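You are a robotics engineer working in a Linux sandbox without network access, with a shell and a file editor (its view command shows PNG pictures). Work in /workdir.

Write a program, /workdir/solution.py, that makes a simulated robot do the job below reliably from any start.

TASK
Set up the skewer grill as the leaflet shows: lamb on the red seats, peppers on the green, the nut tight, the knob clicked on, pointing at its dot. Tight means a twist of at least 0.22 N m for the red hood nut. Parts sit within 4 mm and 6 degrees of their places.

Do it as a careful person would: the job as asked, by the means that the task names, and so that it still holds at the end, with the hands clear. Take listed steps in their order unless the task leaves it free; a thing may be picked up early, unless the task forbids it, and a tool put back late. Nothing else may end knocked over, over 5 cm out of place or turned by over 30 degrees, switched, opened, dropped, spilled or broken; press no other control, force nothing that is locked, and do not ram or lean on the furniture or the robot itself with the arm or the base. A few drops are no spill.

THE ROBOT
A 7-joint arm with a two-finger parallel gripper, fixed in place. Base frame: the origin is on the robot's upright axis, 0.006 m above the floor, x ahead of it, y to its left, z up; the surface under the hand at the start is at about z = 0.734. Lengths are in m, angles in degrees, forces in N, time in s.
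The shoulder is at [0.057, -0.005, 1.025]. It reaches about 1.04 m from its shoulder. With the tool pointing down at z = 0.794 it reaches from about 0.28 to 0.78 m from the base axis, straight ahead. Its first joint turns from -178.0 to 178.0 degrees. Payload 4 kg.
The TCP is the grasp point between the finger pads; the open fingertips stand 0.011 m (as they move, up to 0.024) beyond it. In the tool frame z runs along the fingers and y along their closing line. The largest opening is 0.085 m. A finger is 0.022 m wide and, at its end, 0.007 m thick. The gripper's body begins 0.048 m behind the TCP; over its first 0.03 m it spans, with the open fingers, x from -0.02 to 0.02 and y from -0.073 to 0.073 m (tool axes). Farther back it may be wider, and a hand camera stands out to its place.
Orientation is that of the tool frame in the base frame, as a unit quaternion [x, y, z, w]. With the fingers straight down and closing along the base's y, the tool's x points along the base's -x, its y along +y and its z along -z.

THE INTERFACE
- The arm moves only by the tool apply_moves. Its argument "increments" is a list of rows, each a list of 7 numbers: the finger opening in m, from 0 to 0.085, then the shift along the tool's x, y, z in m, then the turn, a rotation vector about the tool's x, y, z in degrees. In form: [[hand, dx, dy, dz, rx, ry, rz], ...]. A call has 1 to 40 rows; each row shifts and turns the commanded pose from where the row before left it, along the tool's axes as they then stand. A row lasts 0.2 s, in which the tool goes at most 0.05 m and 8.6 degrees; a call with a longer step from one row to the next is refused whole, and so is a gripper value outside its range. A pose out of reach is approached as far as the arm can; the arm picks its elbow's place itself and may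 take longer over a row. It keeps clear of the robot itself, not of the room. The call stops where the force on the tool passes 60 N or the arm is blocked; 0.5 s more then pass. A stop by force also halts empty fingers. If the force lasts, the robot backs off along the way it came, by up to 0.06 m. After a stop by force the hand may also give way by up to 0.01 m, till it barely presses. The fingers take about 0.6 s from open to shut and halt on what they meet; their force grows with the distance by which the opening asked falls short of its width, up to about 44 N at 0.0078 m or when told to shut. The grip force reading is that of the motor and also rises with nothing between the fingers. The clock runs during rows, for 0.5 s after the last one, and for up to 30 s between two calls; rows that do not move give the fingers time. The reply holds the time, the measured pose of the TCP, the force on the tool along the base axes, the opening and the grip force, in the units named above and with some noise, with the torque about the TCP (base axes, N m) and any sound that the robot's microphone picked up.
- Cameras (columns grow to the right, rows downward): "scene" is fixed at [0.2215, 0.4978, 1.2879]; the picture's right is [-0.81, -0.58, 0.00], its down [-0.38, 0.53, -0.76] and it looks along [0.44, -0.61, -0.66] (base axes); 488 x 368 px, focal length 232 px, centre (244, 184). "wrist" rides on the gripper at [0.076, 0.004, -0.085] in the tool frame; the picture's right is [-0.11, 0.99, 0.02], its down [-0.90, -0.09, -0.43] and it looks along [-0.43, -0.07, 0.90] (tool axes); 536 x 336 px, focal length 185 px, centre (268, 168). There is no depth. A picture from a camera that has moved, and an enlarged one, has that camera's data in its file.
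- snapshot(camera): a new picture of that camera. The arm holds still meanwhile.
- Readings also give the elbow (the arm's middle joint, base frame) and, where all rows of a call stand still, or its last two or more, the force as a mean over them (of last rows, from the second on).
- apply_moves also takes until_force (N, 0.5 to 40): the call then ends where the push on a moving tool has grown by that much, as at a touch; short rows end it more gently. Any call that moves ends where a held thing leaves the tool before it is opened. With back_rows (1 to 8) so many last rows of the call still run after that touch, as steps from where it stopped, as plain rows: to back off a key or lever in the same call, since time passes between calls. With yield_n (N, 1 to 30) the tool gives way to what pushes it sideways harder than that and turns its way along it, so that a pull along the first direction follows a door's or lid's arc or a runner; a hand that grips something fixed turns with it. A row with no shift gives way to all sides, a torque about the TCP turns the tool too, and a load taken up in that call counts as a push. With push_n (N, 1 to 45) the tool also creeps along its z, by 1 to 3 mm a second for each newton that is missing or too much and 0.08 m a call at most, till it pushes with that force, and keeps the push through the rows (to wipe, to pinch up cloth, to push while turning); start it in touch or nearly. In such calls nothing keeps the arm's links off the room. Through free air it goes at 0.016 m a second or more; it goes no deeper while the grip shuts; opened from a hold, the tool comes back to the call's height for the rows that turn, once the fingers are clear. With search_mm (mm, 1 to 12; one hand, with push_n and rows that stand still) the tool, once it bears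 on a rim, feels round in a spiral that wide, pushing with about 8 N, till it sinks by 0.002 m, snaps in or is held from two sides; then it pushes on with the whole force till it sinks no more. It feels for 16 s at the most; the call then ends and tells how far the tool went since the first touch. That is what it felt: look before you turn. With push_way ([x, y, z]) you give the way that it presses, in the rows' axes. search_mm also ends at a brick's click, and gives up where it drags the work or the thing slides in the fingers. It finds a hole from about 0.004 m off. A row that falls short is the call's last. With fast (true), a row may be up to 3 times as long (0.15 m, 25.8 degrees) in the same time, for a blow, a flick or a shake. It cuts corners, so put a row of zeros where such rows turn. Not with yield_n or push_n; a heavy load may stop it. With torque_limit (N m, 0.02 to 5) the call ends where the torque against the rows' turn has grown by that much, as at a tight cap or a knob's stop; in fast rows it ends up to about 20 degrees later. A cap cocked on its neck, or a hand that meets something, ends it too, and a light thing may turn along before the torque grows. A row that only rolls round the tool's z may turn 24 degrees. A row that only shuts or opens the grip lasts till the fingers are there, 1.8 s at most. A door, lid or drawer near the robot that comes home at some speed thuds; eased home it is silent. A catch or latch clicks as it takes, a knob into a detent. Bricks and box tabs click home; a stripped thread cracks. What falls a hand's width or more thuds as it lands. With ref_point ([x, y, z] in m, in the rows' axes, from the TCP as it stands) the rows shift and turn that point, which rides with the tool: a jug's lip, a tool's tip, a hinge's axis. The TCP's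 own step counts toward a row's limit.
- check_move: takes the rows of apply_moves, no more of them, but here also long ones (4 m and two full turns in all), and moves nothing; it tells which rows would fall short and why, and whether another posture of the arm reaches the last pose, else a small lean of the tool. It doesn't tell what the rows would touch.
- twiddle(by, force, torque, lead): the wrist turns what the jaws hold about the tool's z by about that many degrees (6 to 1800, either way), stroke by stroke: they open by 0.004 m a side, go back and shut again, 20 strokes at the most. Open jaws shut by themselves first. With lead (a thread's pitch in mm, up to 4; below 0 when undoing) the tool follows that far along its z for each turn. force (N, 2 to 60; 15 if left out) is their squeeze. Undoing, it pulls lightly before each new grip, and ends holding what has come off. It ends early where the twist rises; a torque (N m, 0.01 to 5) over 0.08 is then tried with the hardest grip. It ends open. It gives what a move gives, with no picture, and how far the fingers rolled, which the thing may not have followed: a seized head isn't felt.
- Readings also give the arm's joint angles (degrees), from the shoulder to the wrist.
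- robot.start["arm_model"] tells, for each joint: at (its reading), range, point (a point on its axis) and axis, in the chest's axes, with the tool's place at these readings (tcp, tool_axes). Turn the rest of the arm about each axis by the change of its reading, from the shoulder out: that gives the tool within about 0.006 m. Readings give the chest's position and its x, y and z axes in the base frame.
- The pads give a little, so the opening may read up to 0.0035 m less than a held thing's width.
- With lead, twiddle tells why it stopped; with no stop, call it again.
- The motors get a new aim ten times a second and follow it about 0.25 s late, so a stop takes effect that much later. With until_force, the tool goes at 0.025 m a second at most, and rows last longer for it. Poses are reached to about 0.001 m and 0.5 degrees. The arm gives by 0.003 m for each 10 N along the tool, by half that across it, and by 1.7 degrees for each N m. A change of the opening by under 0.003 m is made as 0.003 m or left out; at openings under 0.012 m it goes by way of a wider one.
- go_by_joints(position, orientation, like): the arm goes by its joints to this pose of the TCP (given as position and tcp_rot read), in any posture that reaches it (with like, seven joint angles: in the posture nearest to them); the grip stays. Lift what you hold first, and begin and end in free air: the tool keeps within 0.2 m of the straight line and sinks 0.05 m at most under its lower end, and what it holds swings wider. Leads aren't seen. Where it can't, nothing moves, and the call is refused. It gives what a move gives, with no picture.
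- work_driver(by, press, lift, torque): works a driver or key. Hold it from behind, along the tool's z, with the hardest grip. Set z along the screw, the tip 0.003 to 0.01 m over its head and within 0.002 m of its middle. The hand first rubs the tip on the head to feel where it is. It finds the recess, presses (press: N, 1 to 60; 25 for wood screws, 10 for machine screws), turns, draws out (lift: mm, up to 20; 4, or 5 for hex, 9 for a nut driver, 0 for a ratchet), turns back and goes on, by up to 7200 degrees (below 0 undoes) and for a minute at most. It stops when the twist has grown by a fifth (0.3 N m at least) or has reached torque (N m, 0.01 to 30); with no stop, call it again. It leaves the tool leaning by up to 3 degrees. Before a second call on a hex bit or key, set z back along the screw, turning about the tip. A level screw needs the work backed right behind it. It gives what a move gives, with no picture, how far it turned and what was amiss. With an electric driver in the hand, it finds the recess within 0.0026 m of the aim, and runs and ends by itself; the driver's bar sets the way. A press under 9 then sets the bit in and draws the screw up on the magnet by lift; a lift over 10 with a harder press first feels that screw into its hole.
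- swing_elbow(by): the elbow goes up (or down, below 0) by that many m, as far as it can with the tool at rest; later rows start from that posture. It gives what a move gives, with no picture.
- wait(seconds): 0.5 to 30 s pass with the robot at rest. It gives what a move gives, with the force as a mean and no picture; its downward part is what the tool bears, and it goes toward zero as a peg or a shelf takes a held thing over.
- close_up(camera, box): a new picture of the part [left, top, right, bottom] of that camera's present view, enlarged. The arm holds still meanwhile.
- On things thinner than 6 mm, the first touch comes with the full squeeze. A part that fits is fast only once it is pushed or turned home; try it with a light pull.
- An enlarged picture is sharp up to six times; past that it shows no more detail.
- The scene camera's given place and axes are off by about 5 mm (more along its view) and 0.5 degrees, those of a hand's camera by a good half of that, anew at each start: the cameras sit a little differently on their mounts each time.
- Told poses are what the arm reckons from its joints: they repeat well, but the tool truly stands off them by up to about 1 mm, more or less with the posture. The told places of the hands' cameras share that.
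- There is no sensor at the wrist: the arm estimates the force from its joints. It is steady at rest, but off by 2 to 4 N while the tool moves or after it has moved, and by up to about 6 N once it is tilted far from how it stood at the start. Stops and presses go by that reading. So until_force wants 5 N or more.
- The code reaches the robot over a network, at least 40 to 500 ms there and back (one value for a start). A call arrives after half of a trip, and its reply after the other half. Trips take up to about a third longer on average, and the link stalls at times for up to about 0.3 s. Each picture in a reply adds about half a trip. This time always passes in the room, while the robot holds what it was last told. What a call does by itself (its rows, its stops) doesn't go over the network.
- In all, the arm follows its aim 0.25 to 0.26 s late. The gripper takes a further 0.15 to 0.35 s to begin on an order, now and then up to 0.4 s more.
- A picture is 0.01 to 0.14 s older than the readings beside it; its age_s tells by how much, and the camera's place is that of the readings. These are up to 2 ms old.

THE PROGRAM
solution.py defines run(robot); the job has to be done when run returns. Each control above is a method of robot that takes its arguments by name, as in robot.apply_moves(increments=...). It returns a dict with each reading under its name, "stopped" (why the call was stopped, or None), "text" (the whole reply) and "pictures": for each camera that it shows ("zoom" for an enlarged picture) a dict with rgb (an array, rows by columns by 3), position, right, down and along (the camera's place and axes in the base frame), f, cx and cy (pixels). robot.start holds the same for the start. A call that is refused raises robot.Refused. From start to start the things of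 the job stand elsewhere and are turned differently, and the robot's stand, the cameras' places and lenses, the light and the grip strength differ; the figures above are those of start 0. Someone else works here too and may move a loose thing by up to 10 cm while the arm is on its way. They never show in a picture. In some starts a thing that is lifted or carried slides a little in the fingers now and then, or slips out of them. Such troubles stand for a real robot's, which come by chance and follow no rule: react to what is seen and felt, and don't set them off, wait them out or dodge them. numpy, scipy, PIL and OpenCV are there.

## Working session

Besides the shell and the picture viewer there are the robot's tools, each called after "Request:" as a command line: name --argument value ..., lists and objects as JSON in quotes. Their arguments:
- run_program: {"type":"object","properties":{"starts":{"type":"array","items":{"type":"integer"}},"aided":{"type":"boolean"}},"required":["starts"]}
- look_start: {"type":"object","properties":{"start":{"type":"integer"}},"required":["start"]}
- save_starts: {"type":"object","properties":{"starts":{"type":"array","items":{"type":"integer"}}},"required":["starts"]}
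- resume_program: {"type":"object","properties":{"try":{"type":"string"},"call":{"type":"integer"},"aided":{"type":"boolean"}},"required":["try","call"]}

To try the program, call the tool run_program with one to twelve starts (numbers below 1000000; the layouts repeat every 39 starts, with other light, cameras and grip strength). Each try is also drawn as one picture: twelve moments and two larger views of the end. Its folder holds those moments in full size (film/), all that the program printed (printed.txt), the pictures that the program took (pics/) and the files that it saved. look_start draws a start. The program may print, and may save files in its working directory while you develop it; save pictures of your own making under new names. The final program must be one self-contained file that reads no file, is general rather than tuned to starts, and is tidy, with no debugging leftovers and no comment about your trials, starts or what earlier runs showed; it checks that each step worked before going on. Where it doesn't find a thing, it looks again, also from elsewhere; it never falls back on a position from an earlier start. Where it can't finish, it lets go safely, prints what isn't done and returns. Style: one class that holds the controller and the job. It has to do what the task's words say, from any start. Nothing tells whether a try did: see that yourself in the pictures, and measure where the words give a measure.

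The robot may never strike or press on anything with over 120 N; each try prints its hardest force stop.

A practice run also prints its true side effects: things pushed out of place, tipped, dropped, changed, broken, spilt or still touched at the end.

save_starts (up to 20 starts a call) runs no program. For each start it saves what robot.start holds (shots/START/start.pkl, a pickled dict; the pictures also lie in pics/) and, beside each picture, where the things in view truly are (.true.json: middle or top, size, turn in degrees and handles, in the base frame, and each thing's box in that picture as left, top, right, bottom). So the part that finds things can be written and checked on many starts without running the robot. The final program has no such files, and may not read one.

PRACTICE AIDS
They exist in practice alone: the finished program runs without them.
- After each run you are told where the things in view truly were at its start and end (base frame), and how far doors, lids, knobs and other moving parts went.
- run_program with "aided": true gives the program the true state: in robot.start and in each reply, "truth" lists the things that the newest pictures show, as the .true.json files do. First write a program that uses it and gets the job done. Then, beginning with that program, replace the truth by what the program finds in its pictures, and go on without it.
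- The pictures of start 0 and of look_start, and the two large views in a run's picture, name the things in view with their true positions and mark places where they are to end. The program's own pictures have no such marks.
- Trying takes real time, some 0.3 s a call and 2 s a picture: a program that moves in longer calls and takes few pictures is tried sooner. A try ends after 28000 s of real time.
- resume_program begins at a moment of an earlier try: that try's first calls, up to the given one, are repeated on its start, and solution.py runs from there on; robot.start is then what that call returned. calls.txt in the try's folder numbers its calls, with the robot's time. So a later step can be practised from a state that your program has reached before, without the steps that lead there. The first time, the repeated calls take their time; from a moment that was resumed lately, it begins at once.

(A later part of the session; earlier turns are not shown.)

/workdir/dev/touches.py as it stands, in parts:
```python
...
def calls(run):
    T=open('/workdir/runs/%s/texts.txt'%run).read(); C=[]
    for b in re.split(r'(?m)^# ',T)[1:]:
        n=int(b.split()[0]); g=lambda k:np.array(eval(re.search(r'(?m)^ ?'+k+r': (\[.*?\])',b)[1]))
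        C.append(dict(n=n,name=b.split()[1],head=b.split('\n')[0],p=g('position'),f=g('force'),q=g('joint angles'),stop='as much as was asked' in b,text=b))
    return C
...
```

View /workdir/v/a.png

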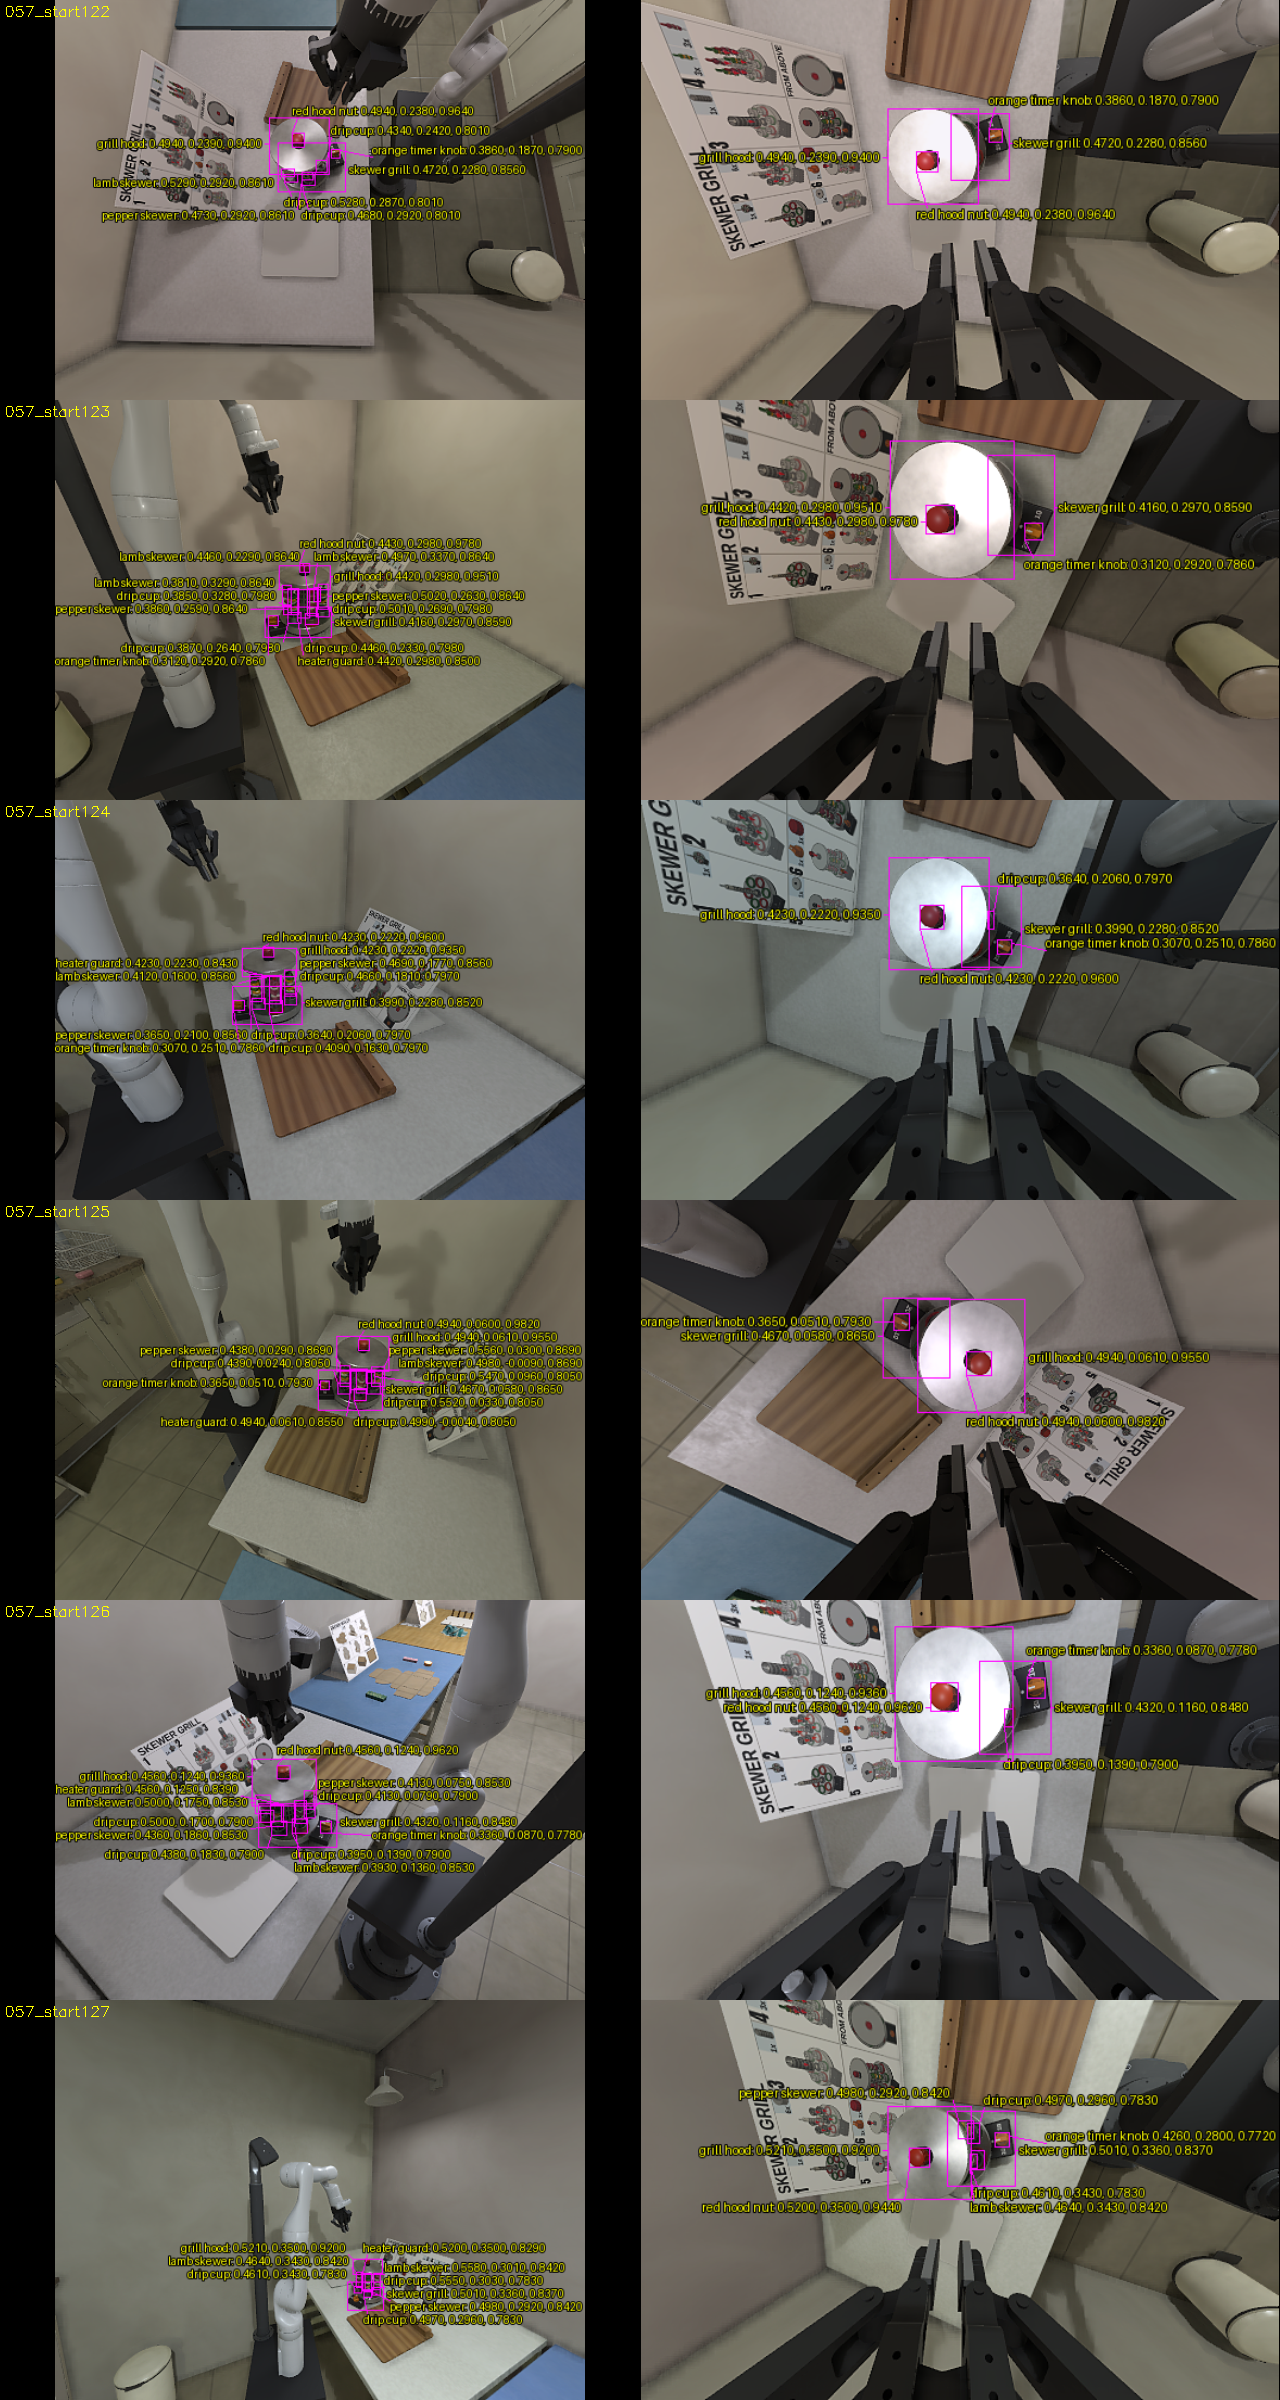

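```bash
cd /workdir && ls -t dev | head -40; ls runs | sed -n '/^041/,/^053/p' | tr '\n' ' '; cat runs/056_start114/printed.txt | cut -c1-200; ls runs/056_start114/film | head -20
```

```text
src_056
release_056.py
_s.py
pg.py
ba.py
ba_prep.py
rv.py
side.py
lean.py
src_040
release_040.py
offs.py
ends.py
resurvey.py
flip.py
g65.py
r90.py
p2.py
pts0.pkl
pts1.pkl
mkpts.py
drop.py
k90.py
cp.py
pts.py
nutx.py
nk.py
go.py
leaf.py
trace.py
t_nut4.py
t_nut3.py
tw.py
t_knob.py
slips.py
touches.py
holds.py
truth.py
t_nut2.py
t_nut.py
041_start109 041_start113 042_start82 043_start109 044_start109 045_start109 046_start109 047_start109 048_start111 048_start115 048_start82 048_start84 049_start84 050_start84 051_start84 052_start84 053_start88 Mishap: the cup slipped out of the fingers.
Mishap: the lamb skewer met something over its place.
Mishap: the lamb skewer slipped out of the fingers.
Mishap: the knob met something over its place.
The grill is set up.
00_0s.png
01_42s.png
02_107s.png
03_189s.png
04_262s.png
05_365s.png
06_599s.png
07_824s.png
08_1077s.png
09_1262s.png
10_1474s.png
11_1704s.png
```

```bash
cd /workdir && cat dev/lean.py dev/side.py dev/offs.py | cut -c1-220 | head -130; for r in 043_start109 044_start109 045_start109 046_start109 047_start109; do echo == $r; grep -i -E "lean|rock|true" runs/$r/printed.txt | cut -c1-170 | head -14; done
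```

```text
def run(robot):
    j,L=start_job(robot,STATE)
    seen={}
    cu=GrillJob.close_up
    def close_up(s,corner,extent,size):
        r=s.robot.close_up(camera='wrist', box=np.append(corner, np.minimum(corner + extent, size)).tolist())
        t=r.get('truth',[])
        for x in (t['things'] if isinstance(t,dict) else t):
            if s.places:
                c=np.array(x['centre']); d=norm((in_room(s.grill,SEATS*MM)-c)[:,:2])
                if 'cup' in x['name'] or x['name'].endswith(' skewer'):
                    if d.min()<.015: seen[x['name'][-3:],int(d.argmin())]=(c/MM,x['tilt'],x['yaw'])
                else: seen[x['name']]=(c/MM,x['size'],x['yaw'])
        return r['pictures']['zoom']
    GrillJob.close_up=close_up
    nt=GrillJob.note
    def note(s,*a):
        if a[0]!='rock': return nt(s,*a)
        position,side=a[1:]; s.close_up(np.zeros(2),np.array([536.,336]),np.array([536.,336]))
        i=int(norm((in_room(s.grill,SEATS*MM)-position)[:,:2]).argmin()); k=s.grill.scale
        c=seen['skewer grill'][0][:2]-26*k*s.grill.axes[:2,0]+(s.grill.axes@SEATS[i])[:2]*k; R=np.array([side[:2],side[1::-1]*(-1,1)]); h=carried(s.held,s.position,s.axes)
        b=seen.pop(('wer',i),(np.full(3,np.nan),-1))
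        print('rock %d z%4.0f tip %.1f %.1f lean %.1f %.1f F %.0f cup %5.1f %5.1f skewer %5.1f %5.1f tilt %d'%(i,azimuth_of(R@s.axes[:2,2]),*R@(h.origin-position)[:2]/MM,*np.degrees(R@h.axes[:2,2]),s.reply['force'][2],*R
    GrillJob.note=note
    pg=GrillJob.pictures_of_grill
    def pictures_of_grill(s):
        views=pg(s)
        if 'skewer grill' in seen:
            c,size,yaw=seen['skewer grill']; k=s.grill.scale; d=s.grill.axes[:2,0]
            cs=[c[:2]-26*k*d]
            if s.places[-2].fast and 'red hood nut' in seen: cs.append(seen['red hood nut'][0][:2])
            if s.places[-1].fast and 'orange timer knob' in seen: cs.append(seen['orange timer knob'][0][:2]-127*k*d)
            c=np.mean(cs,0); out=[]
            for i in range(6):
                r=(s.grill.axes@SEATS[i])[:2]*k; R=np.array([unit(r),unit(r)[::-1]*(-1,1)])
                if ('wer',i) in seen and ('cup',i) in seen:
                    a,b=R@(seen['cup',i][0][:2]-c-r),R@(seen['wer',i][0][:2]-c-r)
                    out.append('TRUE %d t%.0f k%.2f cup %5.1f %5.1f  skewer %5.1f %5.1f = %.1f tilt %d yaw %d cupyaw %d'%(i,s.reply['time_s'],k,*a,*b,norm(b),*seen['wer',i][1:],(seen['cup',i][2]-azimuth_of(s.grill.axes@S
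            print('\n'.join(out),file=L,flush=True)
        return views
    GrillJob.pictures_of_grill=pictures_of_grill
    st=GrillJob.step
    def step(s):
        if STATE and s.next_step()>2: raise KeyboardInterrupt
        st(s)
    GrillJob.step=step
    try: j.run()
    except BaseException: traceback.print_exc(file=L)
    j.save(); j.note('END',[p.kind.name for p in j.open_places()])
    L.close()

def run(robot):
    j,L=start_job(robot,STATE)
    def tell():
        r=robot.snapshot(camera='wrist'); t=r.get('truth',[])
        print(j.reply['time_s'],' '.join('%s%s/%s'%(x['name'][0],[round(1000*(a-b)) for a,b in zip(x['centre'],(.444,.298,.8))],x.get('tilt')) for x in (t['things'] if isinstance(t,dict) else t) if 'cup' in x['name'] or 
    try:
        for az in (100,150,-130):
            j.look(corners(in_room(j.grill,.11*Z),.16),.3,az,55,.3); tell()
    except BaseException: traceback.print_exc()
    L.close()
# offsets of cups' and skewers' middles from their seats, from the true end positions (mm)
import numpy as np
def offs(grill,yaw,nut,knob,cups,sk):
    k=(nut[2]-knob[2])/185.3; a=np.radians(yaw-90); d=np.array([np.cos(a),np.sin(a)])
    c=(np.array(nut[:2])+np.array(grill)-26*k*d+np.array(knob[:2])-127*k*d)/3
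    seats=c+64*k*np.array([[np.cos(a+np.radians(t)),np.sin(a+np.radians(t))] for t in range(30,360,60)])
    f=lambda ps:[np.linalg.norm(seats-p,axis=1).min() for p in np.array(ps).reshape(-1,2)]
    return k,f(cups),f(sk)
if __name__=='__main__':
  D={81:((480,154),-88,(507,155,985),(375,152,793),(565,125,449,186,509,90,450,122,564,189),(448,190,448,118,507,86,564,119)),
  82:((558,18),-119,(579,6,967),(474,65,790),(551,-47,519,5,549,58,611,-47),(522,9,613,-51,546,-46)),
  83:((471,229),-64,(493,239,964),(386,187,790),(433,242,459,191,467,292,527,288),(527,292,466,296,432,246,459,186)),
  100:((414,136),-86,(439,138,965),(319,130,790),(443,78,389,106,385,165,493,110,489,170),(497,109,489,175,385,103,447,78)),
  106:((580,73),-86,(605,75,953),(485,67,777),(555,41,610,15,551,102,659,49),(551,106,553,37,606,18,656,47)),
  129:((429,75),-69,(452,84,967),(338,40,788),(392,94,413,37,431,141,491,131),(492,135,391,98,432,145,412,32)),
  84:((416,297),-87,(443,298,978),(312,292,786),(388,264,385,329,441,364),(449,230,438,365,384,260,386,334)),
  85:((452,196),-101,(476,191,960),(359,214,786),(431,230,488,249,420,171),(485,251,430,234,416,172)),
  109:((416,113),-107,(439,106,946),(325,141,773),(399,150,458,164,422,50,381,92),(421,45,379,89,458,168,402,154)),
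  111:((483,59),-90,(510,59,975),(377,60,781),(453,27,453,94,511,125),(510,129,569,97,452,89,452,23)),
  113:((583,161),-100,(610,156,988),(479,180,795),(548,133,660,112,559,199,597,92),(677,179,658,109,555,202,595,87,546,138)),
  115:((609,-6),-111,(635,-16,984),(509,33,787),(611,-78,592,37,569,-25,678,-68),(591,41,568,-24,608,-80,675,-70))}
  C=[];S=[]
  for s,v in D.items():
    k,c,sk=offs(*v); C+=c;S+=sk; print(s,round(k,3),np.round(c,1),np.round(sk,1))
  print(np.mean(C),np.std(C),np.mean(S),np.std(S),np.mean(np.array(S)>4),len(S))
== 043_start109
== 044_start109
== 045_start109
== 046_start109
== 047_start109
```

```bash
cd /workdir && for r in 041_start109 042_start82 043_start109 044_start109 045_start109 046_start109 047_start109 048_start111 048_start115; do echo == $r; f=$(ls runs/$r/*.txt runs/$r/*.log 2>/dev/null | grep -v -E "calls|printed"); grep -h -E "^TRUE" $f | cut -c1-110 | tail -6; done; grep -h "^rock" runs/045_start109/log* | head -24; grep -n "def rock" -A22 runs/048_start111/solution.py
```

```text
== 041_start109
TRUE 0 t1924 k0.94 cup  -0.3  -0.5  skewer  -1.4   3.8 = 4.1 tilt 4 yaw -176 cupyaw 8
TRUE 1 t1924 k0.94 cup  -1.4  -0.1  skewer   1.7  -3.3 = 3.7 tilt 4 yaw 168 cupyaw 90
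TRUE 2 t1924 k0.94 cup  -1.3  -0.2  skewer   3.7  -0.7 = 3.8 tilt 4 yaw 62 cupyaw 136
TRUE 3 t1924 k0.94 cup  -0.6  -0.3  skewer   3.8   0.7 = 3.9 tilt 4 yaw -85 cupyaw 148
TRUE 4 t1924 k0.94 cup  -0.4   0.5  skewer   3.1   2.6 = 4.1 tilt 4 yaw -6 cupyaw 149
TRUE 5 t1924 k0.94 cup  -1.0  -0.0  skewer   3.3  -1.3 = 3.5 tilt 4 yaw -58 cupyaw 118
== 042_start82
== 043_start109
TRUE 0 t1515 k0.94 cup  -0.2  -0.6  skewer  -1.2   3.8 = 4.0 tilt 4 yaw -178 cupyaw 8
TRUE 1 t1515 k0.94 cup  -1.4  -0.2  skewer   0.6   0.4 = 0.7 tilt 1 yaw 167 cupyaw 90
TRUE 2 t1515 k0.94 cup  -1.4  -0.2  skewer   2.9  -1.5 = 3.3 tilt 4 yaw 63 cupyaw 137
TRUE 3 t1515 k0.94 cup  -0.7  -0.3  skewer   3.7   0.8 = 3.8 tilt 4 yaw -97 cupyaw 151
TRUE 4 t1515 k0.94 cup  -1.3   0.4  skewer   2.8   0.6 = 2.8 tilt 3 yaw -7 cupyaw 150
TRUE 5 t1515 k0.94 cup  -0.9   0.0  skewer   2.7  -0.6 = 2.7 tilt 3 yaw -57 cupyaw 117
== 044_start109
TRUE 0 t1508 k0.94 cup   1.0   0.2  skewer  -0.5   2.6 = 2.6 tilt 2 yaw -177 cupyaw 3
TRUE 1 t1508 k0.94 cup  -0.1  -0.9  skewer   0.9   2.6 = 2.7 tilt 3 yaw 167 cupyaw 92
TRUE 2 t1508 k0.94 cup  -0.0   1.2  skewer  -0.6  -2.3 = 2.4 tilt 2 yaw 61 cupyaw 139
TRUE 3 t1508 k0.94 cup   1.3  -0.7  skewer  -0.7  -0.3 = 0.7 tilt 1 yaw -82 cupyaw 152
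TRUE 4 t1508 k0.94 cup   1.2  -1.0  skewer   2.9   3.7 = 4.7 tilt 4 yaw -6 cupyaw 153
TRUE 5 t1508 k0.94 cup   1.2   0.8  skewer   3.4  -2.7 = 4.4 tilt 4 yaw -61 cupyaw 118
== 045_start109
TRUE 0 t1452 k0.94 cup   1.0   0.2  skewer   2.0  -4.2 = 4.6 tilt 4 yaw -178 cupyaw 2
TRUE 1 t1452 k0.94 cup  -0.1  -0.9  skewer   0.3   1.3 = 1.4 tilt 2 yaw 166 cupyaw 89
TRUE 2 t1452 k0.94 cup   0.7   0.5  skewer  -1.3  -1.7 = 2.1 tilt 2 yaw 62 cupyaw 141
TRUE 3 t1452 k0.94 cup   1.3  -0.7  skewer  -0.7  -0.3 = 0.7 tilt 1 yaw -97 cupyaw 150
TRUE 4 t1452 k0.94 cup   0.9  -0.0  skewer   2.9   3.7 = 4.7 tilt 4 yaw -4 cupyaw 150
TRUE 5 t1452 k0.94 cup   1.2   0.8  skewer   3.4  -2.7 = 4.4 tilt 4 yaw -59 cupyaw 119
== 046_start109
TRUE 0 t1469 k0.94 cup  -1.2  -0.3  skewer   1.5  -2.0 = 2.5 tilt 4 yaw 180 cupyaw 7
TRUE 1 t1469 k0.94 cup  -1.4  -0.2  skewer   0.8  -0.6 = 1.0 tilt 2 yaw 168 cupyaw 89
TRUE 2 t1469 k0.94 cup  -1.4  -0.2  skewer   2.2  -0.8 = 2.3 tilt 3 yaw 63 cupyaw 136
TRUE 3 t1469 k0.94 cup  -1.4   0.9  skewer   2.7   1.0 = 2.9 tilt 3 yaw -102 cupyaw 150
TRUE 4 t1469 k0.94 cup  -1.3   0.4  skewer   2.5   1.5 = 2.9 tilt 4 yaw -7 cupyaw 150
TRUE 5 t1469 k0.94 cup  -0.9   0.0  skewer   2.7  -0.6 = 2.7 tilt 3 yaw -57 cupyaw 119
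== 047_start109
TRUE 0 t1049 k0.94 cup  -0.2  -0.6  skewer  -1.2   3.8 = 4.0 tilt 4 yaw -180 cupyaw 51
TRUE 1 t1049 k0.94 cup  -1.4  -0.2  skewer   1.8  -0.3 = 1.8 tilt 3 yaw 167 cupyaw 90
TRUE 2 t1049 k0.94 cup  -0.7   0.5  skewer   2.2  -0.8 = 2.3 tilt 3 yaw 62 cupyaw 134
TRUE 3 t1049 k0.94 cup  -0.7  -0.3  skewer   3.7   0.8 = 3.8 tilt 4 yaw -82 cupyaw 151
TRUE 4 t1049 k0.94 cup  -1.3   0.4  skewer   2.5   1.5 = 2.9 tilt 3 yaw -7 cupyaw 151
TRUE 5 t1049 k0.94 cup  -0.9   0.0  skewer   2.7  -2.0 = 3.4 tilt 4 yaw -58 cupyaw 117
== 048_start111
TRUE 0 t1857 k1.04 cup  -1.1  -0.2  skewer   2.7  -3.6 = 4.5 tilt 4 yaw -20 cupyaw 205
TRUE 1 t1857 k1.04 cup  -1.3  -0.8  skewer   2.7   2.2 = 3.4 tilt 4 yaw -60 cupyaw 296
TRUE 2 t1857 k1.04 cup  -1.3   0.6  skewer   2.8  -0.5 = 2.9 tilt 4 yaw -83 cupyaw 195
TRUE 3 t1857 k1.04 cup  -1.2  -0.1  skewer   2.9   1.1 = 3.1 tilt 4 yaw -59 cupyaw 184
TRUE 4 t1857 k1.04 cup  -0.2   0.3  skewer   3.8   0.3 = 3.8 tilt 4 yaw 130 cupyaw 141
TRUE 5 t1857 k1.04 cup  -0.6  -0.3  skewer   1.0   2.9 = 3.1 tilt 4 yaw 140 cupyaw 316
== 048_start115
TRUE 0 t2184 k1.06 cup  -1.2  -0.4  skewer   3.9  -0.2 = 3.9 tilt 4 yaw 49 cupyaw 312
TRUE 1 t2184 k1.06 cup  -1.3  -0.1  skewer   2.9  -2.7 = 4.0 tilt 4 yaw 7 cupyaw 234
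TRUE 2 t2184 k1.06 cup  -0.8  -0.1  skewer   3.4   0.4 = 3.4 tilt 4 yaw 35 cupyaw 47
TRUE 3 t2184 k1.06 cup   0.2   0.3  skewer   3.5   1.8 = 3.9 tilt 4 yaw -102 cupyaw 98
TRUE 4 t2184 k1.06 cup  -0.4  -0.0  skewer   4.4  -1.4 = 4.6 tilt 4 yaw -89 cupyaw 329
TRUE 5 t2184 k1.06 cup  -0.3  -0.8  skewer   1.5   1.5 = 2.2 tilt 3 yaw 116 cupyaw 124
rock 3 hand   0.0 gap 11.6 cup   0.4   0.4 skewer   0.4  -0.6 tilt 0
rock 3 hand   2.7 gap 11.6 cup   1.4   0.4 skewer   3.4  -0.7 tilt 1
rock 3 hand   2.7 gap 15.5 cup   1.4   0.4 skewer   3.4  -0.7 tilt 1
rock 3 hand   6.8 gap 15.5 cup   1.4   0.4 skewer   3.4   0.3 tilt 2
rock 3 hand  -3.7 gap 15.5 cup   1.4   0.4 skewer  -0.6   0.4 tilt 1
rock 4 hand   0.0 gap 11.2 cup  -0.7   0.0 skewer  -2.5  -1.4 tilt 1
rock 4 hand   4.0 gap 11.2 cup   1.4  -0.5 skewer   1.9  -2.5 tilt 1
rock 4 hand   3.9 gap 15.2 cup   0.5  -0.7 skewer   0.9  -2.7 tilt 1
rock 4 hand   7.5 gap 15.2 cup   0.5  -0.7 skewer   2.9  -2.2 tilt 3
rock 4 hand  -3.3 gap 15.2 cup   0.5  -0.7 skewer  -1.8  -4.3 tilt 4
rock 5 hand  -0.0 gap 11.2 cup   1.3  -0.6 skewer   0.3  -0.4 tilt 1
rock 5 hand   2.4 gap 11.2 cup   2.3  -0.9 skewer   2.3  -0.9 tilt 0
rock 5 hand   3.0 gap 15.5 cup   1.3  -0.6 skewer   1.1  -1.6 tilt 1
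rock 5 hand   7.0 gap 15.5 cup   1.3  -0.6 skewer   3.5  -4.2 tilt 4
rock 5 hand  -3.2 gap 15.5 cup   1.3  -0.6 skewer  -0.6  -4.3 tilt 4
rock 1 hand  -0.0 gap 11.2 cup   0.1   1.6 skewer   0.1   1.6 tilt 0
rock 1 hand   3.4 gap 11.2 cup   1.4   1.2 skewer   2.8   0.7 tilt 1
rock 1 hand   3.4 gap 15.5 cup   0.5   0.7 skewer   2.8   0.8 tilt 2
rock 1 hand   7.4 gap 15.5 cup   0.5   0.7 skewer   4.1   0.3 tilt 3
rock 1 hand  -3.7 gap 15.5 cup   0.5   0.7 skewer  -0.8  -1.1 tilt 2
rock 2 hand   0.0 gap 11.2 cup   1.0   0.6 skewer  -0.2  -0.1 tilt 1
rock 2 hand   3.0 gap 11.2 cup   2.0   0.4 skewer   1.8  -0.6 tilt 1
rock 2 hand   3.9 gap 15.5 cup   0.8  -0.3 skewer   2.8  -0.8 tilt 2
rock 2 hand   7.6 gap 15.2 cup   0.8  -0.3 skewer   3.7  -1.0 tilt 4
2013:    def rock(self, place):
2014-        """Rocks a seated skewer, so that it will lean but little in its socket and its middle stays over its seat.
2015-
2016-        Its point shoves the cup inwards, is pressed down, and is levered towards the socket's middle
2017-        by leaning inwards; then the skewer is leant outwards against the socket's lip.
2018-        """
2019-        start, out = self.aim, azimuth_of(self.grill.axes @ place.origin)
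2020-        skewer = carried(self.held, *start)
2021-        self.note('rock', self.target(place).origin, direction(out))
2022-        for inwards, rise, azimuth, lean in ROCKING:
2023-            moved = changed(skewer, origin=skewer.origin + (rise * Z - inwards * direction(out)) * MM,
2024-                            axes=swing(Z, direction(out + azimuth, lean)) @ skewer.axes)
2025-            self.move(*moved_along(*start, skewer, moved), speed=0.012, until_force=3 * TOUCH)
2026-            self.note('rock', self.target(place).origin, direction(out))
2027-
2028-    def confirm(self, place):
2029-        """Lets go of a part and looks that it sits in its place."""
2030-        self.sounds = ''
2031-        self.let_go()
2032-        place.done = True
2033-        view = self.shoot(corners(middle_of(self.target(place)), 0.04 + place.kind.size), 0.4)
2034-        ensure(self.sits(place, [view]) and 'thud' not in self.sounds,
2035-               f'the {place.kind.name} does not seem to sit in its place')
```

```bash
cd /workdir && cat dev/rv.py | cut -c1-200; python - <<'E'
import itertools
L=[l.split() for l in open('/workdir/runs/056_start121/calls.txt')]
ab={'go_by_joints':'G','wait':'w','close_up':'c','apply_moves':'m'}
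out=[]
for k,g in itertools.groupby(L[640:940],key=lambda l:l[3]):
    g=list(g); out.append('%s%s%s'%(ab.get(k,k),len(g),'@'+g[0][0] if k=='close_up' else ''))
print(' '.join(out))
E
sed -n 700,705p runs/056_start121/calls.txt
```

```text
# helpers to look at the views/states of a run
import sys; sys.path.insert(0,'/workdir')
exec(open('/workdir/main.py').read()); exec(open('/workdir/dev/trace.py').read())
import glob
def states(run): return sorted(glob.glob('/workdir/runs/%s/state*.pkl'%run))
def job(run,i=0):
    f=states(run)[i] if isinstance(i,int) else '/workdir/runs/%s/state%s.pkl'%(run,i)
    j=GrillJob.__new__(GrillJob); vars(j).update(Up(f).load()); j.note=print; vars(j).setdefault('parked',[]); vars(j).setdefault('stand',[cylinder(j.arm.point[0], Z, 0.06, -0.5, 0.2), box(Z - 0.54 * 
def views(run,j=None,n=None):
    vs=[read_view(f) for f in sorted(glob.glob('/workdir/runs/%s/view*.pkl'%run))[:n]]
    return [corrected(v,j.errors) for v in vs] if j else vs
def drawn(v,parts,z=1,others=()):
    im=np.uint8(np.clip(v.rgb,0,255))[...,::-1]; im=cv2.resize(im,None,fx=z,fy=z,interpolation=cv2.INTER_AREA if z<1 else cv2.INTER_CUBIC).copy()
    for part in parts:
        _,u,_,seen=trace(v,part,[o for o in others if o is not part])
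        for x,y in np.rint((u[seen]+.5)*z-.5).astype(int):
            if 0<=x<im.shape[1] and 0<=y<im.shape[0]: im[y,x]=(255,255,0)
    return im
def sheet(ims,cols,name):
    h=max(i.shape[0] for i in ims); w=max(i.shape[1] for i in ims); rows=-(-len(ims)//cols); S=np.zeros((rows*h,cols*w,3),np.uint8)
    for k,i in enumerate(ims): S[k//cols*h:k//cols*h+i.shape[0],k%cols*w:k%cols*w+i.shape[1]]=i
    cv2.imwrite('/workdir/v/%s.png'%name,S)
def save(j,f): Pk(open(f,'wb')).dump({k:v for k,v in vars(j).items() if k not in('robot','twists','note')})
def redetect(run):
    j=job(run,int(states(run)[0].endswith('0000.pkl'))); j.places=[]; vs=views(run,j,7); j.loose=[]; t=time.time(); j.detect(vs[1:],in_room(j.table,(-0.23,0,0)),0.6)
    print(run,'%.0fs'%(time.time()-t),' '.join('%s:%.2f/%.0f'%(p.kind.name[:3],p.score,angle_between(p.axes[:,2],Z)) for p in j.loose)); return j,vs
def fits(run,ns,name='a',cols=3,h=420):
    ims=[]
    for n in ns:
        fs=sorted(glob.glob('/workdir/runs/%s/fit%04d_*.pkl'%(run,n))); vs,p0,others,a,k,p=Up(fs[-1]).load(); v=vs[-1]
        im=drawn(v,[p],min(h/v.rgb.shape[0],536/v.rgb.shape[1]),others); cv2.putText(im,str(n),(4,16),0,.5,(0,255,255)); ims.append(im)
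    sheet(ims,cols,name)
def relative(part,position,axes): return carried(part,-position@axes,axes.T)
c1@641 G1 m1 c4@644 m5 w1 c4@654 G2 w1 c4@661 G1 w1 c4@667 G1 w1 c4@673 G1 w1 c4@679 G1 w1 c4@685 G1 w1 c4@691 G1 w1 c4@697 G1 w1 c4@703 G1 m1 c4@709 m5 G1 w1 c4@720 G1 w1 c4@726 G1 w1 c4@732 G1 w1 c4@738 G1 w1 c4@744 G1 w1 c4@750 G1 w1 c4@756 G1 w1 c4@762 G1 m1 c4@768 m5 w1 c4@778 G2 w1 c6@785 m1 w1 m5 w1 c4@799 G3 m1 c4@807 m5 w1 c1@817 G3 w1 c2@822 m1 w1 m6 w1 c1@833 G1 m1 c1@836 m104
700 1085.4 s close_up
701 1089.0 s go_by_joints
702 1090.2 s wait
703 1090.4 s close_up
704 1090.7 s close_up
705 1091.0 s close_up
```

```bash
cd /workdir && cat > dev/tiles.py <<'E'
# python dev/tiles.py RUN call[:n] ... -> v/a.png : tiled pictures of a release run
import sys,cv2,numpy as np,os
run=sys.argv[1]; ims=[]
for a in sys.argv[2:]:
    c,n=(a+':4').split(':')[:2]; c,n=int(c),int(n)
    t=[cv2.imread('runs/%s/pics/%03d_zoom.png'%(run,c+i)) for i in range(n)]
    t=[x if x is not None else np.zeros((336,536,3),np.uint8) for x in t]; t=[cv2.resize(x,t[0].shape[1::-1]) for x in t]
    im=np.vstack([np.hstack(t[:2]),np.hstack(t[2:])]) if n==4 else np.vstack(t)
    z=min(536/im.shape[1],336/im.shape[0]); im=cv2.resize(im,None,fx=z,fy=z,interpolation=cv2.INTER_AREA)
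    S=np.zeros((336,536,3),np.uint8); S[:im.shape[0],:im.shape[1]]=im[:336,:536]; cv2.putText(S,a,(4,16),0,.5,(0,255,255)); ims.append(S)
while len(ims)%3: ims.append(ims[0]*0)
cv2.imwrite('v/a.png',np.vstack([np.hstack(ims[i:i+3]) for i in range(0,len(ims),3)]))
E
ls runs/056_start121/pics | grep png | sed -n '270,300p' | tr '\n' ' '; python dev/tiles.py 056_start121 644 654 661 709 720 768 778 799 817:1; grep -n "^HOOD" -A8 src/35_parts.py
```

```text
623_zoom.png 626_zoom.png 627_zoom.png 629_zoom.png 630_zoom.png 637_zoom.png 638_zoom.png 639_zoom.png 640_zoom.png 644_zoom.png 645_zoom.png 646_zoom.png 647_zoom.png 650_zoom.png 651_zoom.png 652_zoom.png 653_zoom.png 656_zoom.png 657_zoom.png 658_zoom.png 659_zoom.png 662_zoom.png 663_zoom.png 664_zoom.png 665_zoom.png 669_zoom.png 670_zoom.png 671_zoom.png 672_zoom.png 675_zoom.png 676_zoom.png 145:HOOD = kind_of(
146-    name='hood', size=0.08, spacing=3 * MM, middle=15 * MM * Z,
147-    shape=[turned([(85, 0), (88, 0), (88, 13), (86, 15), (18, 15), (18, 30), (4.6, 30), (4.6, 11), (85, 11), (85, 0)])],
148-    grips=[low_grip(36, 26, pitch, 17, cost=abs(pitch) / 8) for pitch in (-24, -12, 0, 12, 24)],
149-    entry=38.5, hull=[(88, 0, 15), (18, 15, 30)], step=5, sure=0.48, lays=[0],
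150-    rests=[(0, 15, [0], [0]), (180, 15, [0], [0])])
151-LAMB = skewer('lamb skewer', RED, VIVID,
152-              [band(RED, 12, [35, 42, 49, 64, 70, 76, 90, 98, 106]), band(PALE, 13, [56.5, 82.5], 8)])
153-PEPPER = skewer('pepper skewer', GREEN, GREEN,[ WARN:0@0.029] global loadsave.cpp:275 findDecoder imread_('runs/056_start121/pics/654_zoom.png'): can't open/read file: check file path/integrity
[ WARN:0@0.029] global loadsave.cpp:275 findDecoder imread_('runs/056_start121/pics/655_zoom.png'): can't open/read file: check file path/integrity
[ WARN:0@0.040] global loadsave.cpp:275 findDecoder imread_('runs/056_start121/pics/661_zoom.png'): can't open/read file: check file path/integrity
[ WARN:0@0.056] global loadsave.cpp:275 findDecoder imread_('runs/056_start121/pics/709_zoom.png'): can't open/read file: check file path/integrity
[ WARN:0@0.056] global loadsave.cpp:275 findDecoder imread_('runs/056_start121/pics/710_zoom.png'): can't open/read file: check file path/integrity
[ WARN:0@0.072] global loadsave.cpp:275 findDecoder imread_('runs/056_start121/pics/721_zoom.png'): can't open/read file: check file path/integrity
[ WARN:0@0.072] global loadsave.cpp:275 findDecoder imread_('runs/056_start121/pics/722_zoom.png'): can't open/read file: check file path/integrity
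[ WARN:0@0.078] global loadsave.cpp:275 findDecoder imread_('runs/056_start121/pics/768_zoom.png'): can't open/read file: check file path/integrity
[ WARN:0@0.078] global loadsave.cpp:275 findDecoder imread_('runs/056_start121/pics/769_zoom.png'): can't open/read file: check file path/integrity
[ WARN:0@0.078] global loadsave.cpp:275 findDecoder imread_('runs/056_start121/pics/770_zoom.png'): can't open/read file: check file path/integrity
[ WARN:0@0.098] global loadsave.cpp:275 findDecoder imread_('runs/056_start121/pics/781_zoom.png'): can't open/read file: check file path/integrity
[ WARN:0@0.104] global loadsave.cpp:275 findDecoder imread_('runs/056_start121/pics/800_zoom.png'): can't open/read file: check file path/integrity
[ WARN:0@0.104] global loadsave.cpp:275 findDecoder imread_('runs/056_start121/pics/801_zoom.png'): can't open/read file: check file path/integrity
```

View /workdir/v/a.png

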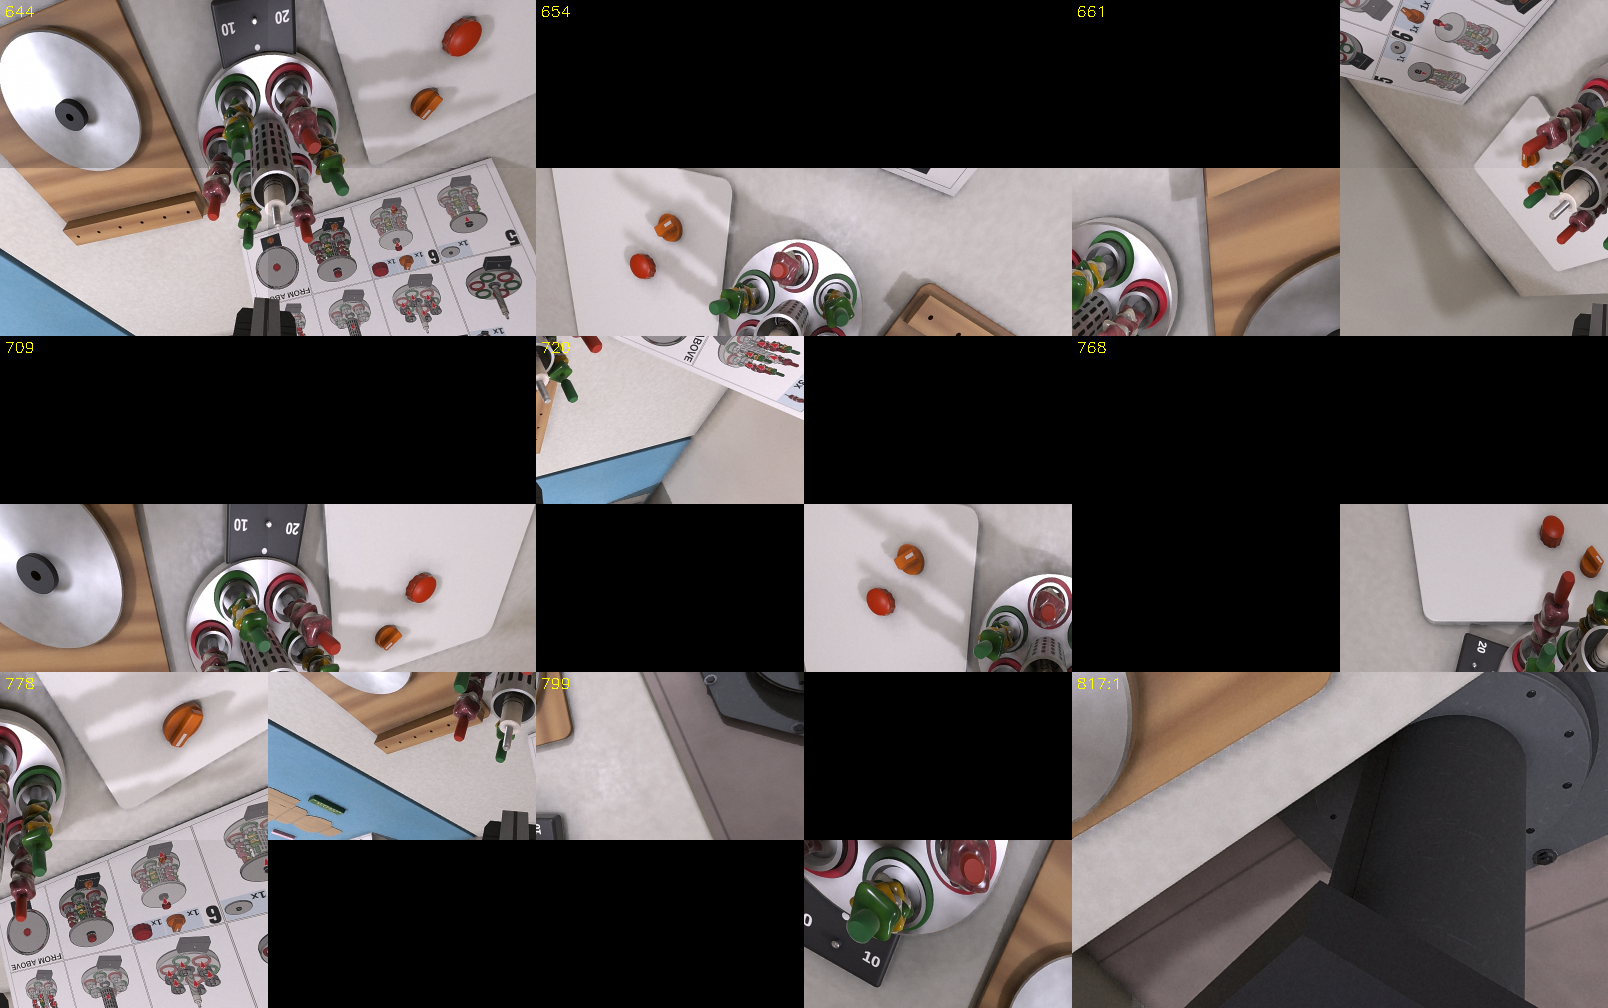

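```bash
cd /workdir && ls -d runs/0{39,40,53,54,55,56,57}_* | wc -l; cat runs/0{39,40,53,54,55,56,57}_*/printed.txt | grep Mishap | sort | uniq -c | sort -rn | cut -c1-110 | head -30; grep -c "hood slipped" runs/*/printed.txt | grep -v ":0"; grep -c "cup was not gripped" runs/0{39,40,53,54,55,56,57}_*/printed.txt | grep -v ":0"; sed -n 1,60p src/35_parts.py
```

```text
42
     17 Mishap: the lamb skewer is not where it was.
     12 Mishap: the cup is not where it was.
      9 Mishap: the cup was not gripped.
      8 Mishap: the pepper skewer is not where it was.
      6 Mishap: the lamb skewer slipped out of the fingers.
      6 Mishap: the cup slipped out of the fingers.
      6 Mishap: no cup can be gripped.
      5 Mishap: the pepper skewer slipped out of the fingers.
      5 Mishap: the hood slipped out of the fingers.
      4 Mishap: no knob can be gripped.
      3 Mishap: the knob cannot be fitted as it is held.
      1 Mishap: the pictures disagree on where the grill stands.
      1 Mishap: the lamb skewer met something over its place.
      1 Mishap: the knob met something over its place.
      1 Mishap: the guard did not go home.
      1 Mishap: the fingers met something over the nut.
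runs/024_start31/printed.txt:1
runs/029_start58/printed.txt:1
runs/030_start56/printed.txt:1
runs/030_start66/printed.txt:1
runs/035_start90/printed.txt:1
runs/039_start81/printed.txt:1
runs/056_start121/printed.txt:3
runs/057_start122/printed.txt:1
runs/039_start129/printed.txt:1
runs/053_start92/printed.txt:1
runs/054_start96/printed.txt:1
runs/054_start99/printed.txt:1
runs/055_start104/printed.txt:1
runs/055_start107/printed.txt:1
runs/057_start122/printed.txt:1
runs/057_start126/printed.txt:1
runs/057_start127/printed.txt:1

# ---------------------------------------------------------------- the things of the job

def band(colour, radius, heights, count=6, lean=90, at=(0, 0, 0)):
    """Spots of a colour round the z axis, as rows of point, normal and colour."""
    azimuth, height = grid(turns(count), heights)
    azimuth = azimuth + 37 * height
    points = (radius * direction(azimuth) + np.outer(height, Z) + at) * MM
    return np.column_stack([points, direction(azimuth, lean), np.full(len(points), colour)])


def patch(colour, xs, ys, height):
    """Spots of a colour on a level face."""
    return np.column_stack(grid(np.multiply(xs, MM), np.multiply(ys, MM), height * MM, 0, 0, 1, colour))


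def turns(count):
    return np.arange(count) * 360 / count


def rod(radius, low, high, **options):
    return turned([(0, low), (radius, low), (radius, high), (0, high)], **options)


def tube(inner, outer, low, high):
    return turned([(outer - 1, low), (outer, low), (outer, high), (inner, high), (inner, low), (outer - 1, low)])


def kind_of(name, **traits):
    """A kind of thing: its shape and coloured spots for the eye, its hull (mm) for the planner.

    'rests' are the poses in which it is sought (lean, height of its middle, azimuths, spins), and 'lays'
    the leans at which it may be set down; let go at 40 degrees, a short part rocks onto its foot.
    """
    defaults = dict(paint=np.zeros((0, 7)), hull=[], blocks=[], round=True, freedom=np.ones(6), count=1, rests=[],
                    lays=(0, 40, 90, 180), squeeze=OPEN)
    return Record(name=name, **{**defaults, **traits})


def grip(width, height, pitch, depth, cost=0.0, spin=0, roll=0, final=True, slack=6):
    """A grip across a part's axis (rolled: along it) at a height, the fingertips 'depth' beyond that point (mm).

    A positive pitch swings the part's foot towards the camera. A grip that is not 'final'
    serves only to lay the part down where it can be gripped better. The part may be
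    narrower there than 'width' by up to 'slack'.
    """
    return Record(width=width * MM, height=height * MM, depth=depth * MM, cost=cost, final=final, slack=slack * MM,
                  tool=about(Z, spin) @ about(Y, 180 - pitch) @ about(Z, roll))


def low_grip(width, height, pitch, lowest, **options):
    """A grip whose fingertips reach down to the height 'lowest'."""
    depth = (height - lowest - 11 * abs(np.sin(np.radians(pitch)))) / np.cos(np.radians(pitch))
    return grip(width, height, pitch, depth, **options)


def side_grips(width, height, depth, cost, spins=(0,)):
    """Grips for a short part that has fallen over; past a pitch of 90, it takes two turns to stand it up."""
    return [grip(width, height, pitch, depth, cost + (pitch / 40) ** 2, spin, final=False)
            for pitch in (-135, -90, -45, 45, 75, 135, 180) for spin in spins]
```

```bash
cd /workdir && cat lg tx2 | cut -c1-250; for r in 054_start96 054_start99 055_start104 055_start107; do echo == $r; ./lg $r | grep -B2 "cup was not gripped" | cut -c1-200; done; for r in 035_start90 030_start66 030_start56; do echo == $r; ./lg $r | grep -B3 "hood slipped" | cut -c1-200; done
```

```text
#!/usr/bin/env python3
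# compact log: ./lg RUN... (anomalies only) or ./lg -a FROM TO RUN
import sys,re
a=sys.argv[1:]; rng=None
if a[0]=='-a': rng=int(a[1]),int(a[2]); a=a[3:]
for r in a:
    out=[]; n=0; last=''; seq=''; ref=0
    def flush():
        global seq
        if seq: out.append('  ok:'+seq); seq=''
    for l in open('/workdir/runs/%s/log.txt'%r):
        m=re.match(r'(\d+/\d+) #(\d+) (.*)',l)
        if m: last=m[1]; n=int(m[2]); l='#%d %s'%(n,m[3])
        l=re.sub(r' +',' ',l.strip()).replace('[ ','[').replace(' ]',']').replace('array','').replace(' skewer','')
        if re.match(r'[~^ ]*$|Traceback',l) or 'state saved' in l: continue
        if rng:
            if rng[0]<=n<=rng[1]: out.append(l[:210])
            continue
        w=l.split(); v=[float(x) for x in re.findall(r'-?\d+\.\d*(?:e-?\d+)?',l)]; k=w[1] if len(w)>1 else ''
        if w[0]=='REFUSED': ref+=1; continue
        l=re.sub(r"(, )?'stops so far': '[^']*'(, )?",'',l); l=l.replace('; the commanded pose is now the measured one','').replace('it sank and bears again, or is held from two sides','sank').replace('the tool went since the first touch','went').rep
        if '{}' in l or "{'stopped': 'touch'}" in l: continue
        if k=='found' and v[3]>.48: seq+=' +'+w[2][0]; continue
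        if w[0]=='call' and ("{'stopped': 'touch'}" in l or ('twiddle' in l and ('stopped' not in l or 'torque asked' in l)) or "'snap'" in l): continue
        if k=='PLAN': seq+=' %s%s@%d'%(w[2][:3],'*'*('None' in l),n); continue
        if k=='pregrasp' and v[1]>.38 and max(map(abs,v[2:]))<2.5: continue
        if k=='hold' and v[0]>.45 and max(map(abs,v[1:4]))<4.5 and max(map(abs,v[4:]))<3: continue
        if k=='point' and v[0]>.5 and max(map(abs,v[1:]))<14: continue
        if k=='grill' and v[0]>.35 and max(map(abs,v[1:]))<1.8: continue
        if k=='height' and abs(v[0])<3.2: continue
        if k=='sits' and ((v[0]>.45 and sum(x*x for x in v[1:4])<8 and v[4]<4.8) or v[0]<.27): continue
        if k=='inspect' and v[0]>.42 and max(map(abs,v[1:]))<1.5: continue
        if k=='after': continue
        if k=='rolled': seq+=' r%.0f'%v[0]; continue
        if k.startswith('gri:'): l='#%d %d parts '%(n,len(w)-5)+' '.join(x for x in w[1:-1] if float(x[4:8])<.5)
        flush(); out.append(l[:190])
    flush(); print('==',r,last,'refused',ref)
    if len(out)>45: out=out[:30]+['...']+out[-14:]
    print('\n'.join(out))
#!/usr/bin/env python3
import re,sys
t=open('/workdir/runs/%s/texts.txt'%sys.argv[1]).read()
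blocks=re.split(r'\n?# (\d+) ',t)[1:]
for n,b in zip(blocks[::2],blocks[1::2]):
    n=int(n)
    if int(sys.argv[2])<=n<=int(sys.argv[3]):
        g=lambda k:(re.search(k+r': (.*)',b) or [0,''])[1]
        h=b.split('\n')[0]; h=h.split()[0] if 'go_by' in h else h.replace("apply_moves {'increments': ",'').replace(' ','')
        print(n,h[:90],g('time_s'),g('\nposition').replace(' ',''),g('\nforce').replace(' ',''),g('heard'),g('finger_gap'),g('finger_force'))
== 054_start96
#89 16 parts gri:0.00/0 lea:0.38/31 boa:0.39/0 hoo:0.46/2
  ok: cup@89
#102 MISHAP the cup was not gripped
== 054_start99
#114 16 parts gri:0.00/0 lea:0.45/31 cup:0.49/1
  ok: cup@114 cup@140
#152 MISHAP the cup was not gripped
== 055_start104
#89 16 parts gri:0.00/0 boa:0.49/0
  ok: cup@89 cup@117 cup@144 cup@171 cup@198
#211 MISHAP the cup was not gripped
== 055_start107
#90 16 parts gri:0.00/0
  ok: cup@90 cup@117 cup@143 cup@171
#186 MISHAP the cup was not gripped
== 035_start90
== 030_start66
#474 MISHAP the pepper slipped out of the fingers
  ok: +p pep@522 hoo@588
call 599 {'row 6: the held thing left the tool'} F [-2.7, -0.9, -0.5]
#599 MISHAP the hood slipped out of the fingers
== 030_start56
#575 sits lamb 0.45 [-0.9 -0. 2.1] 4.97
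  ok: hoo@600
call 617 go_by_joints {'stopped': 'the held thing left the tool', 'heard': 'thud'} F [-2.7, -2.6, 4.4]
#617 MISHAP the hood slipped out of the fingersTraceback (most recent call last):
  File "/workdir/./lg", line 11, in <module>
    for l in open('/workdir/runs/%s/log.txt'%r):
             ~~~~^^^^^^^^^^^^^^^^^^^^^^^^^^^^^^
FileNotFoundError: [Errno 2] No such file or directory: '/workdir/runs/035_start90/log.txt'
```

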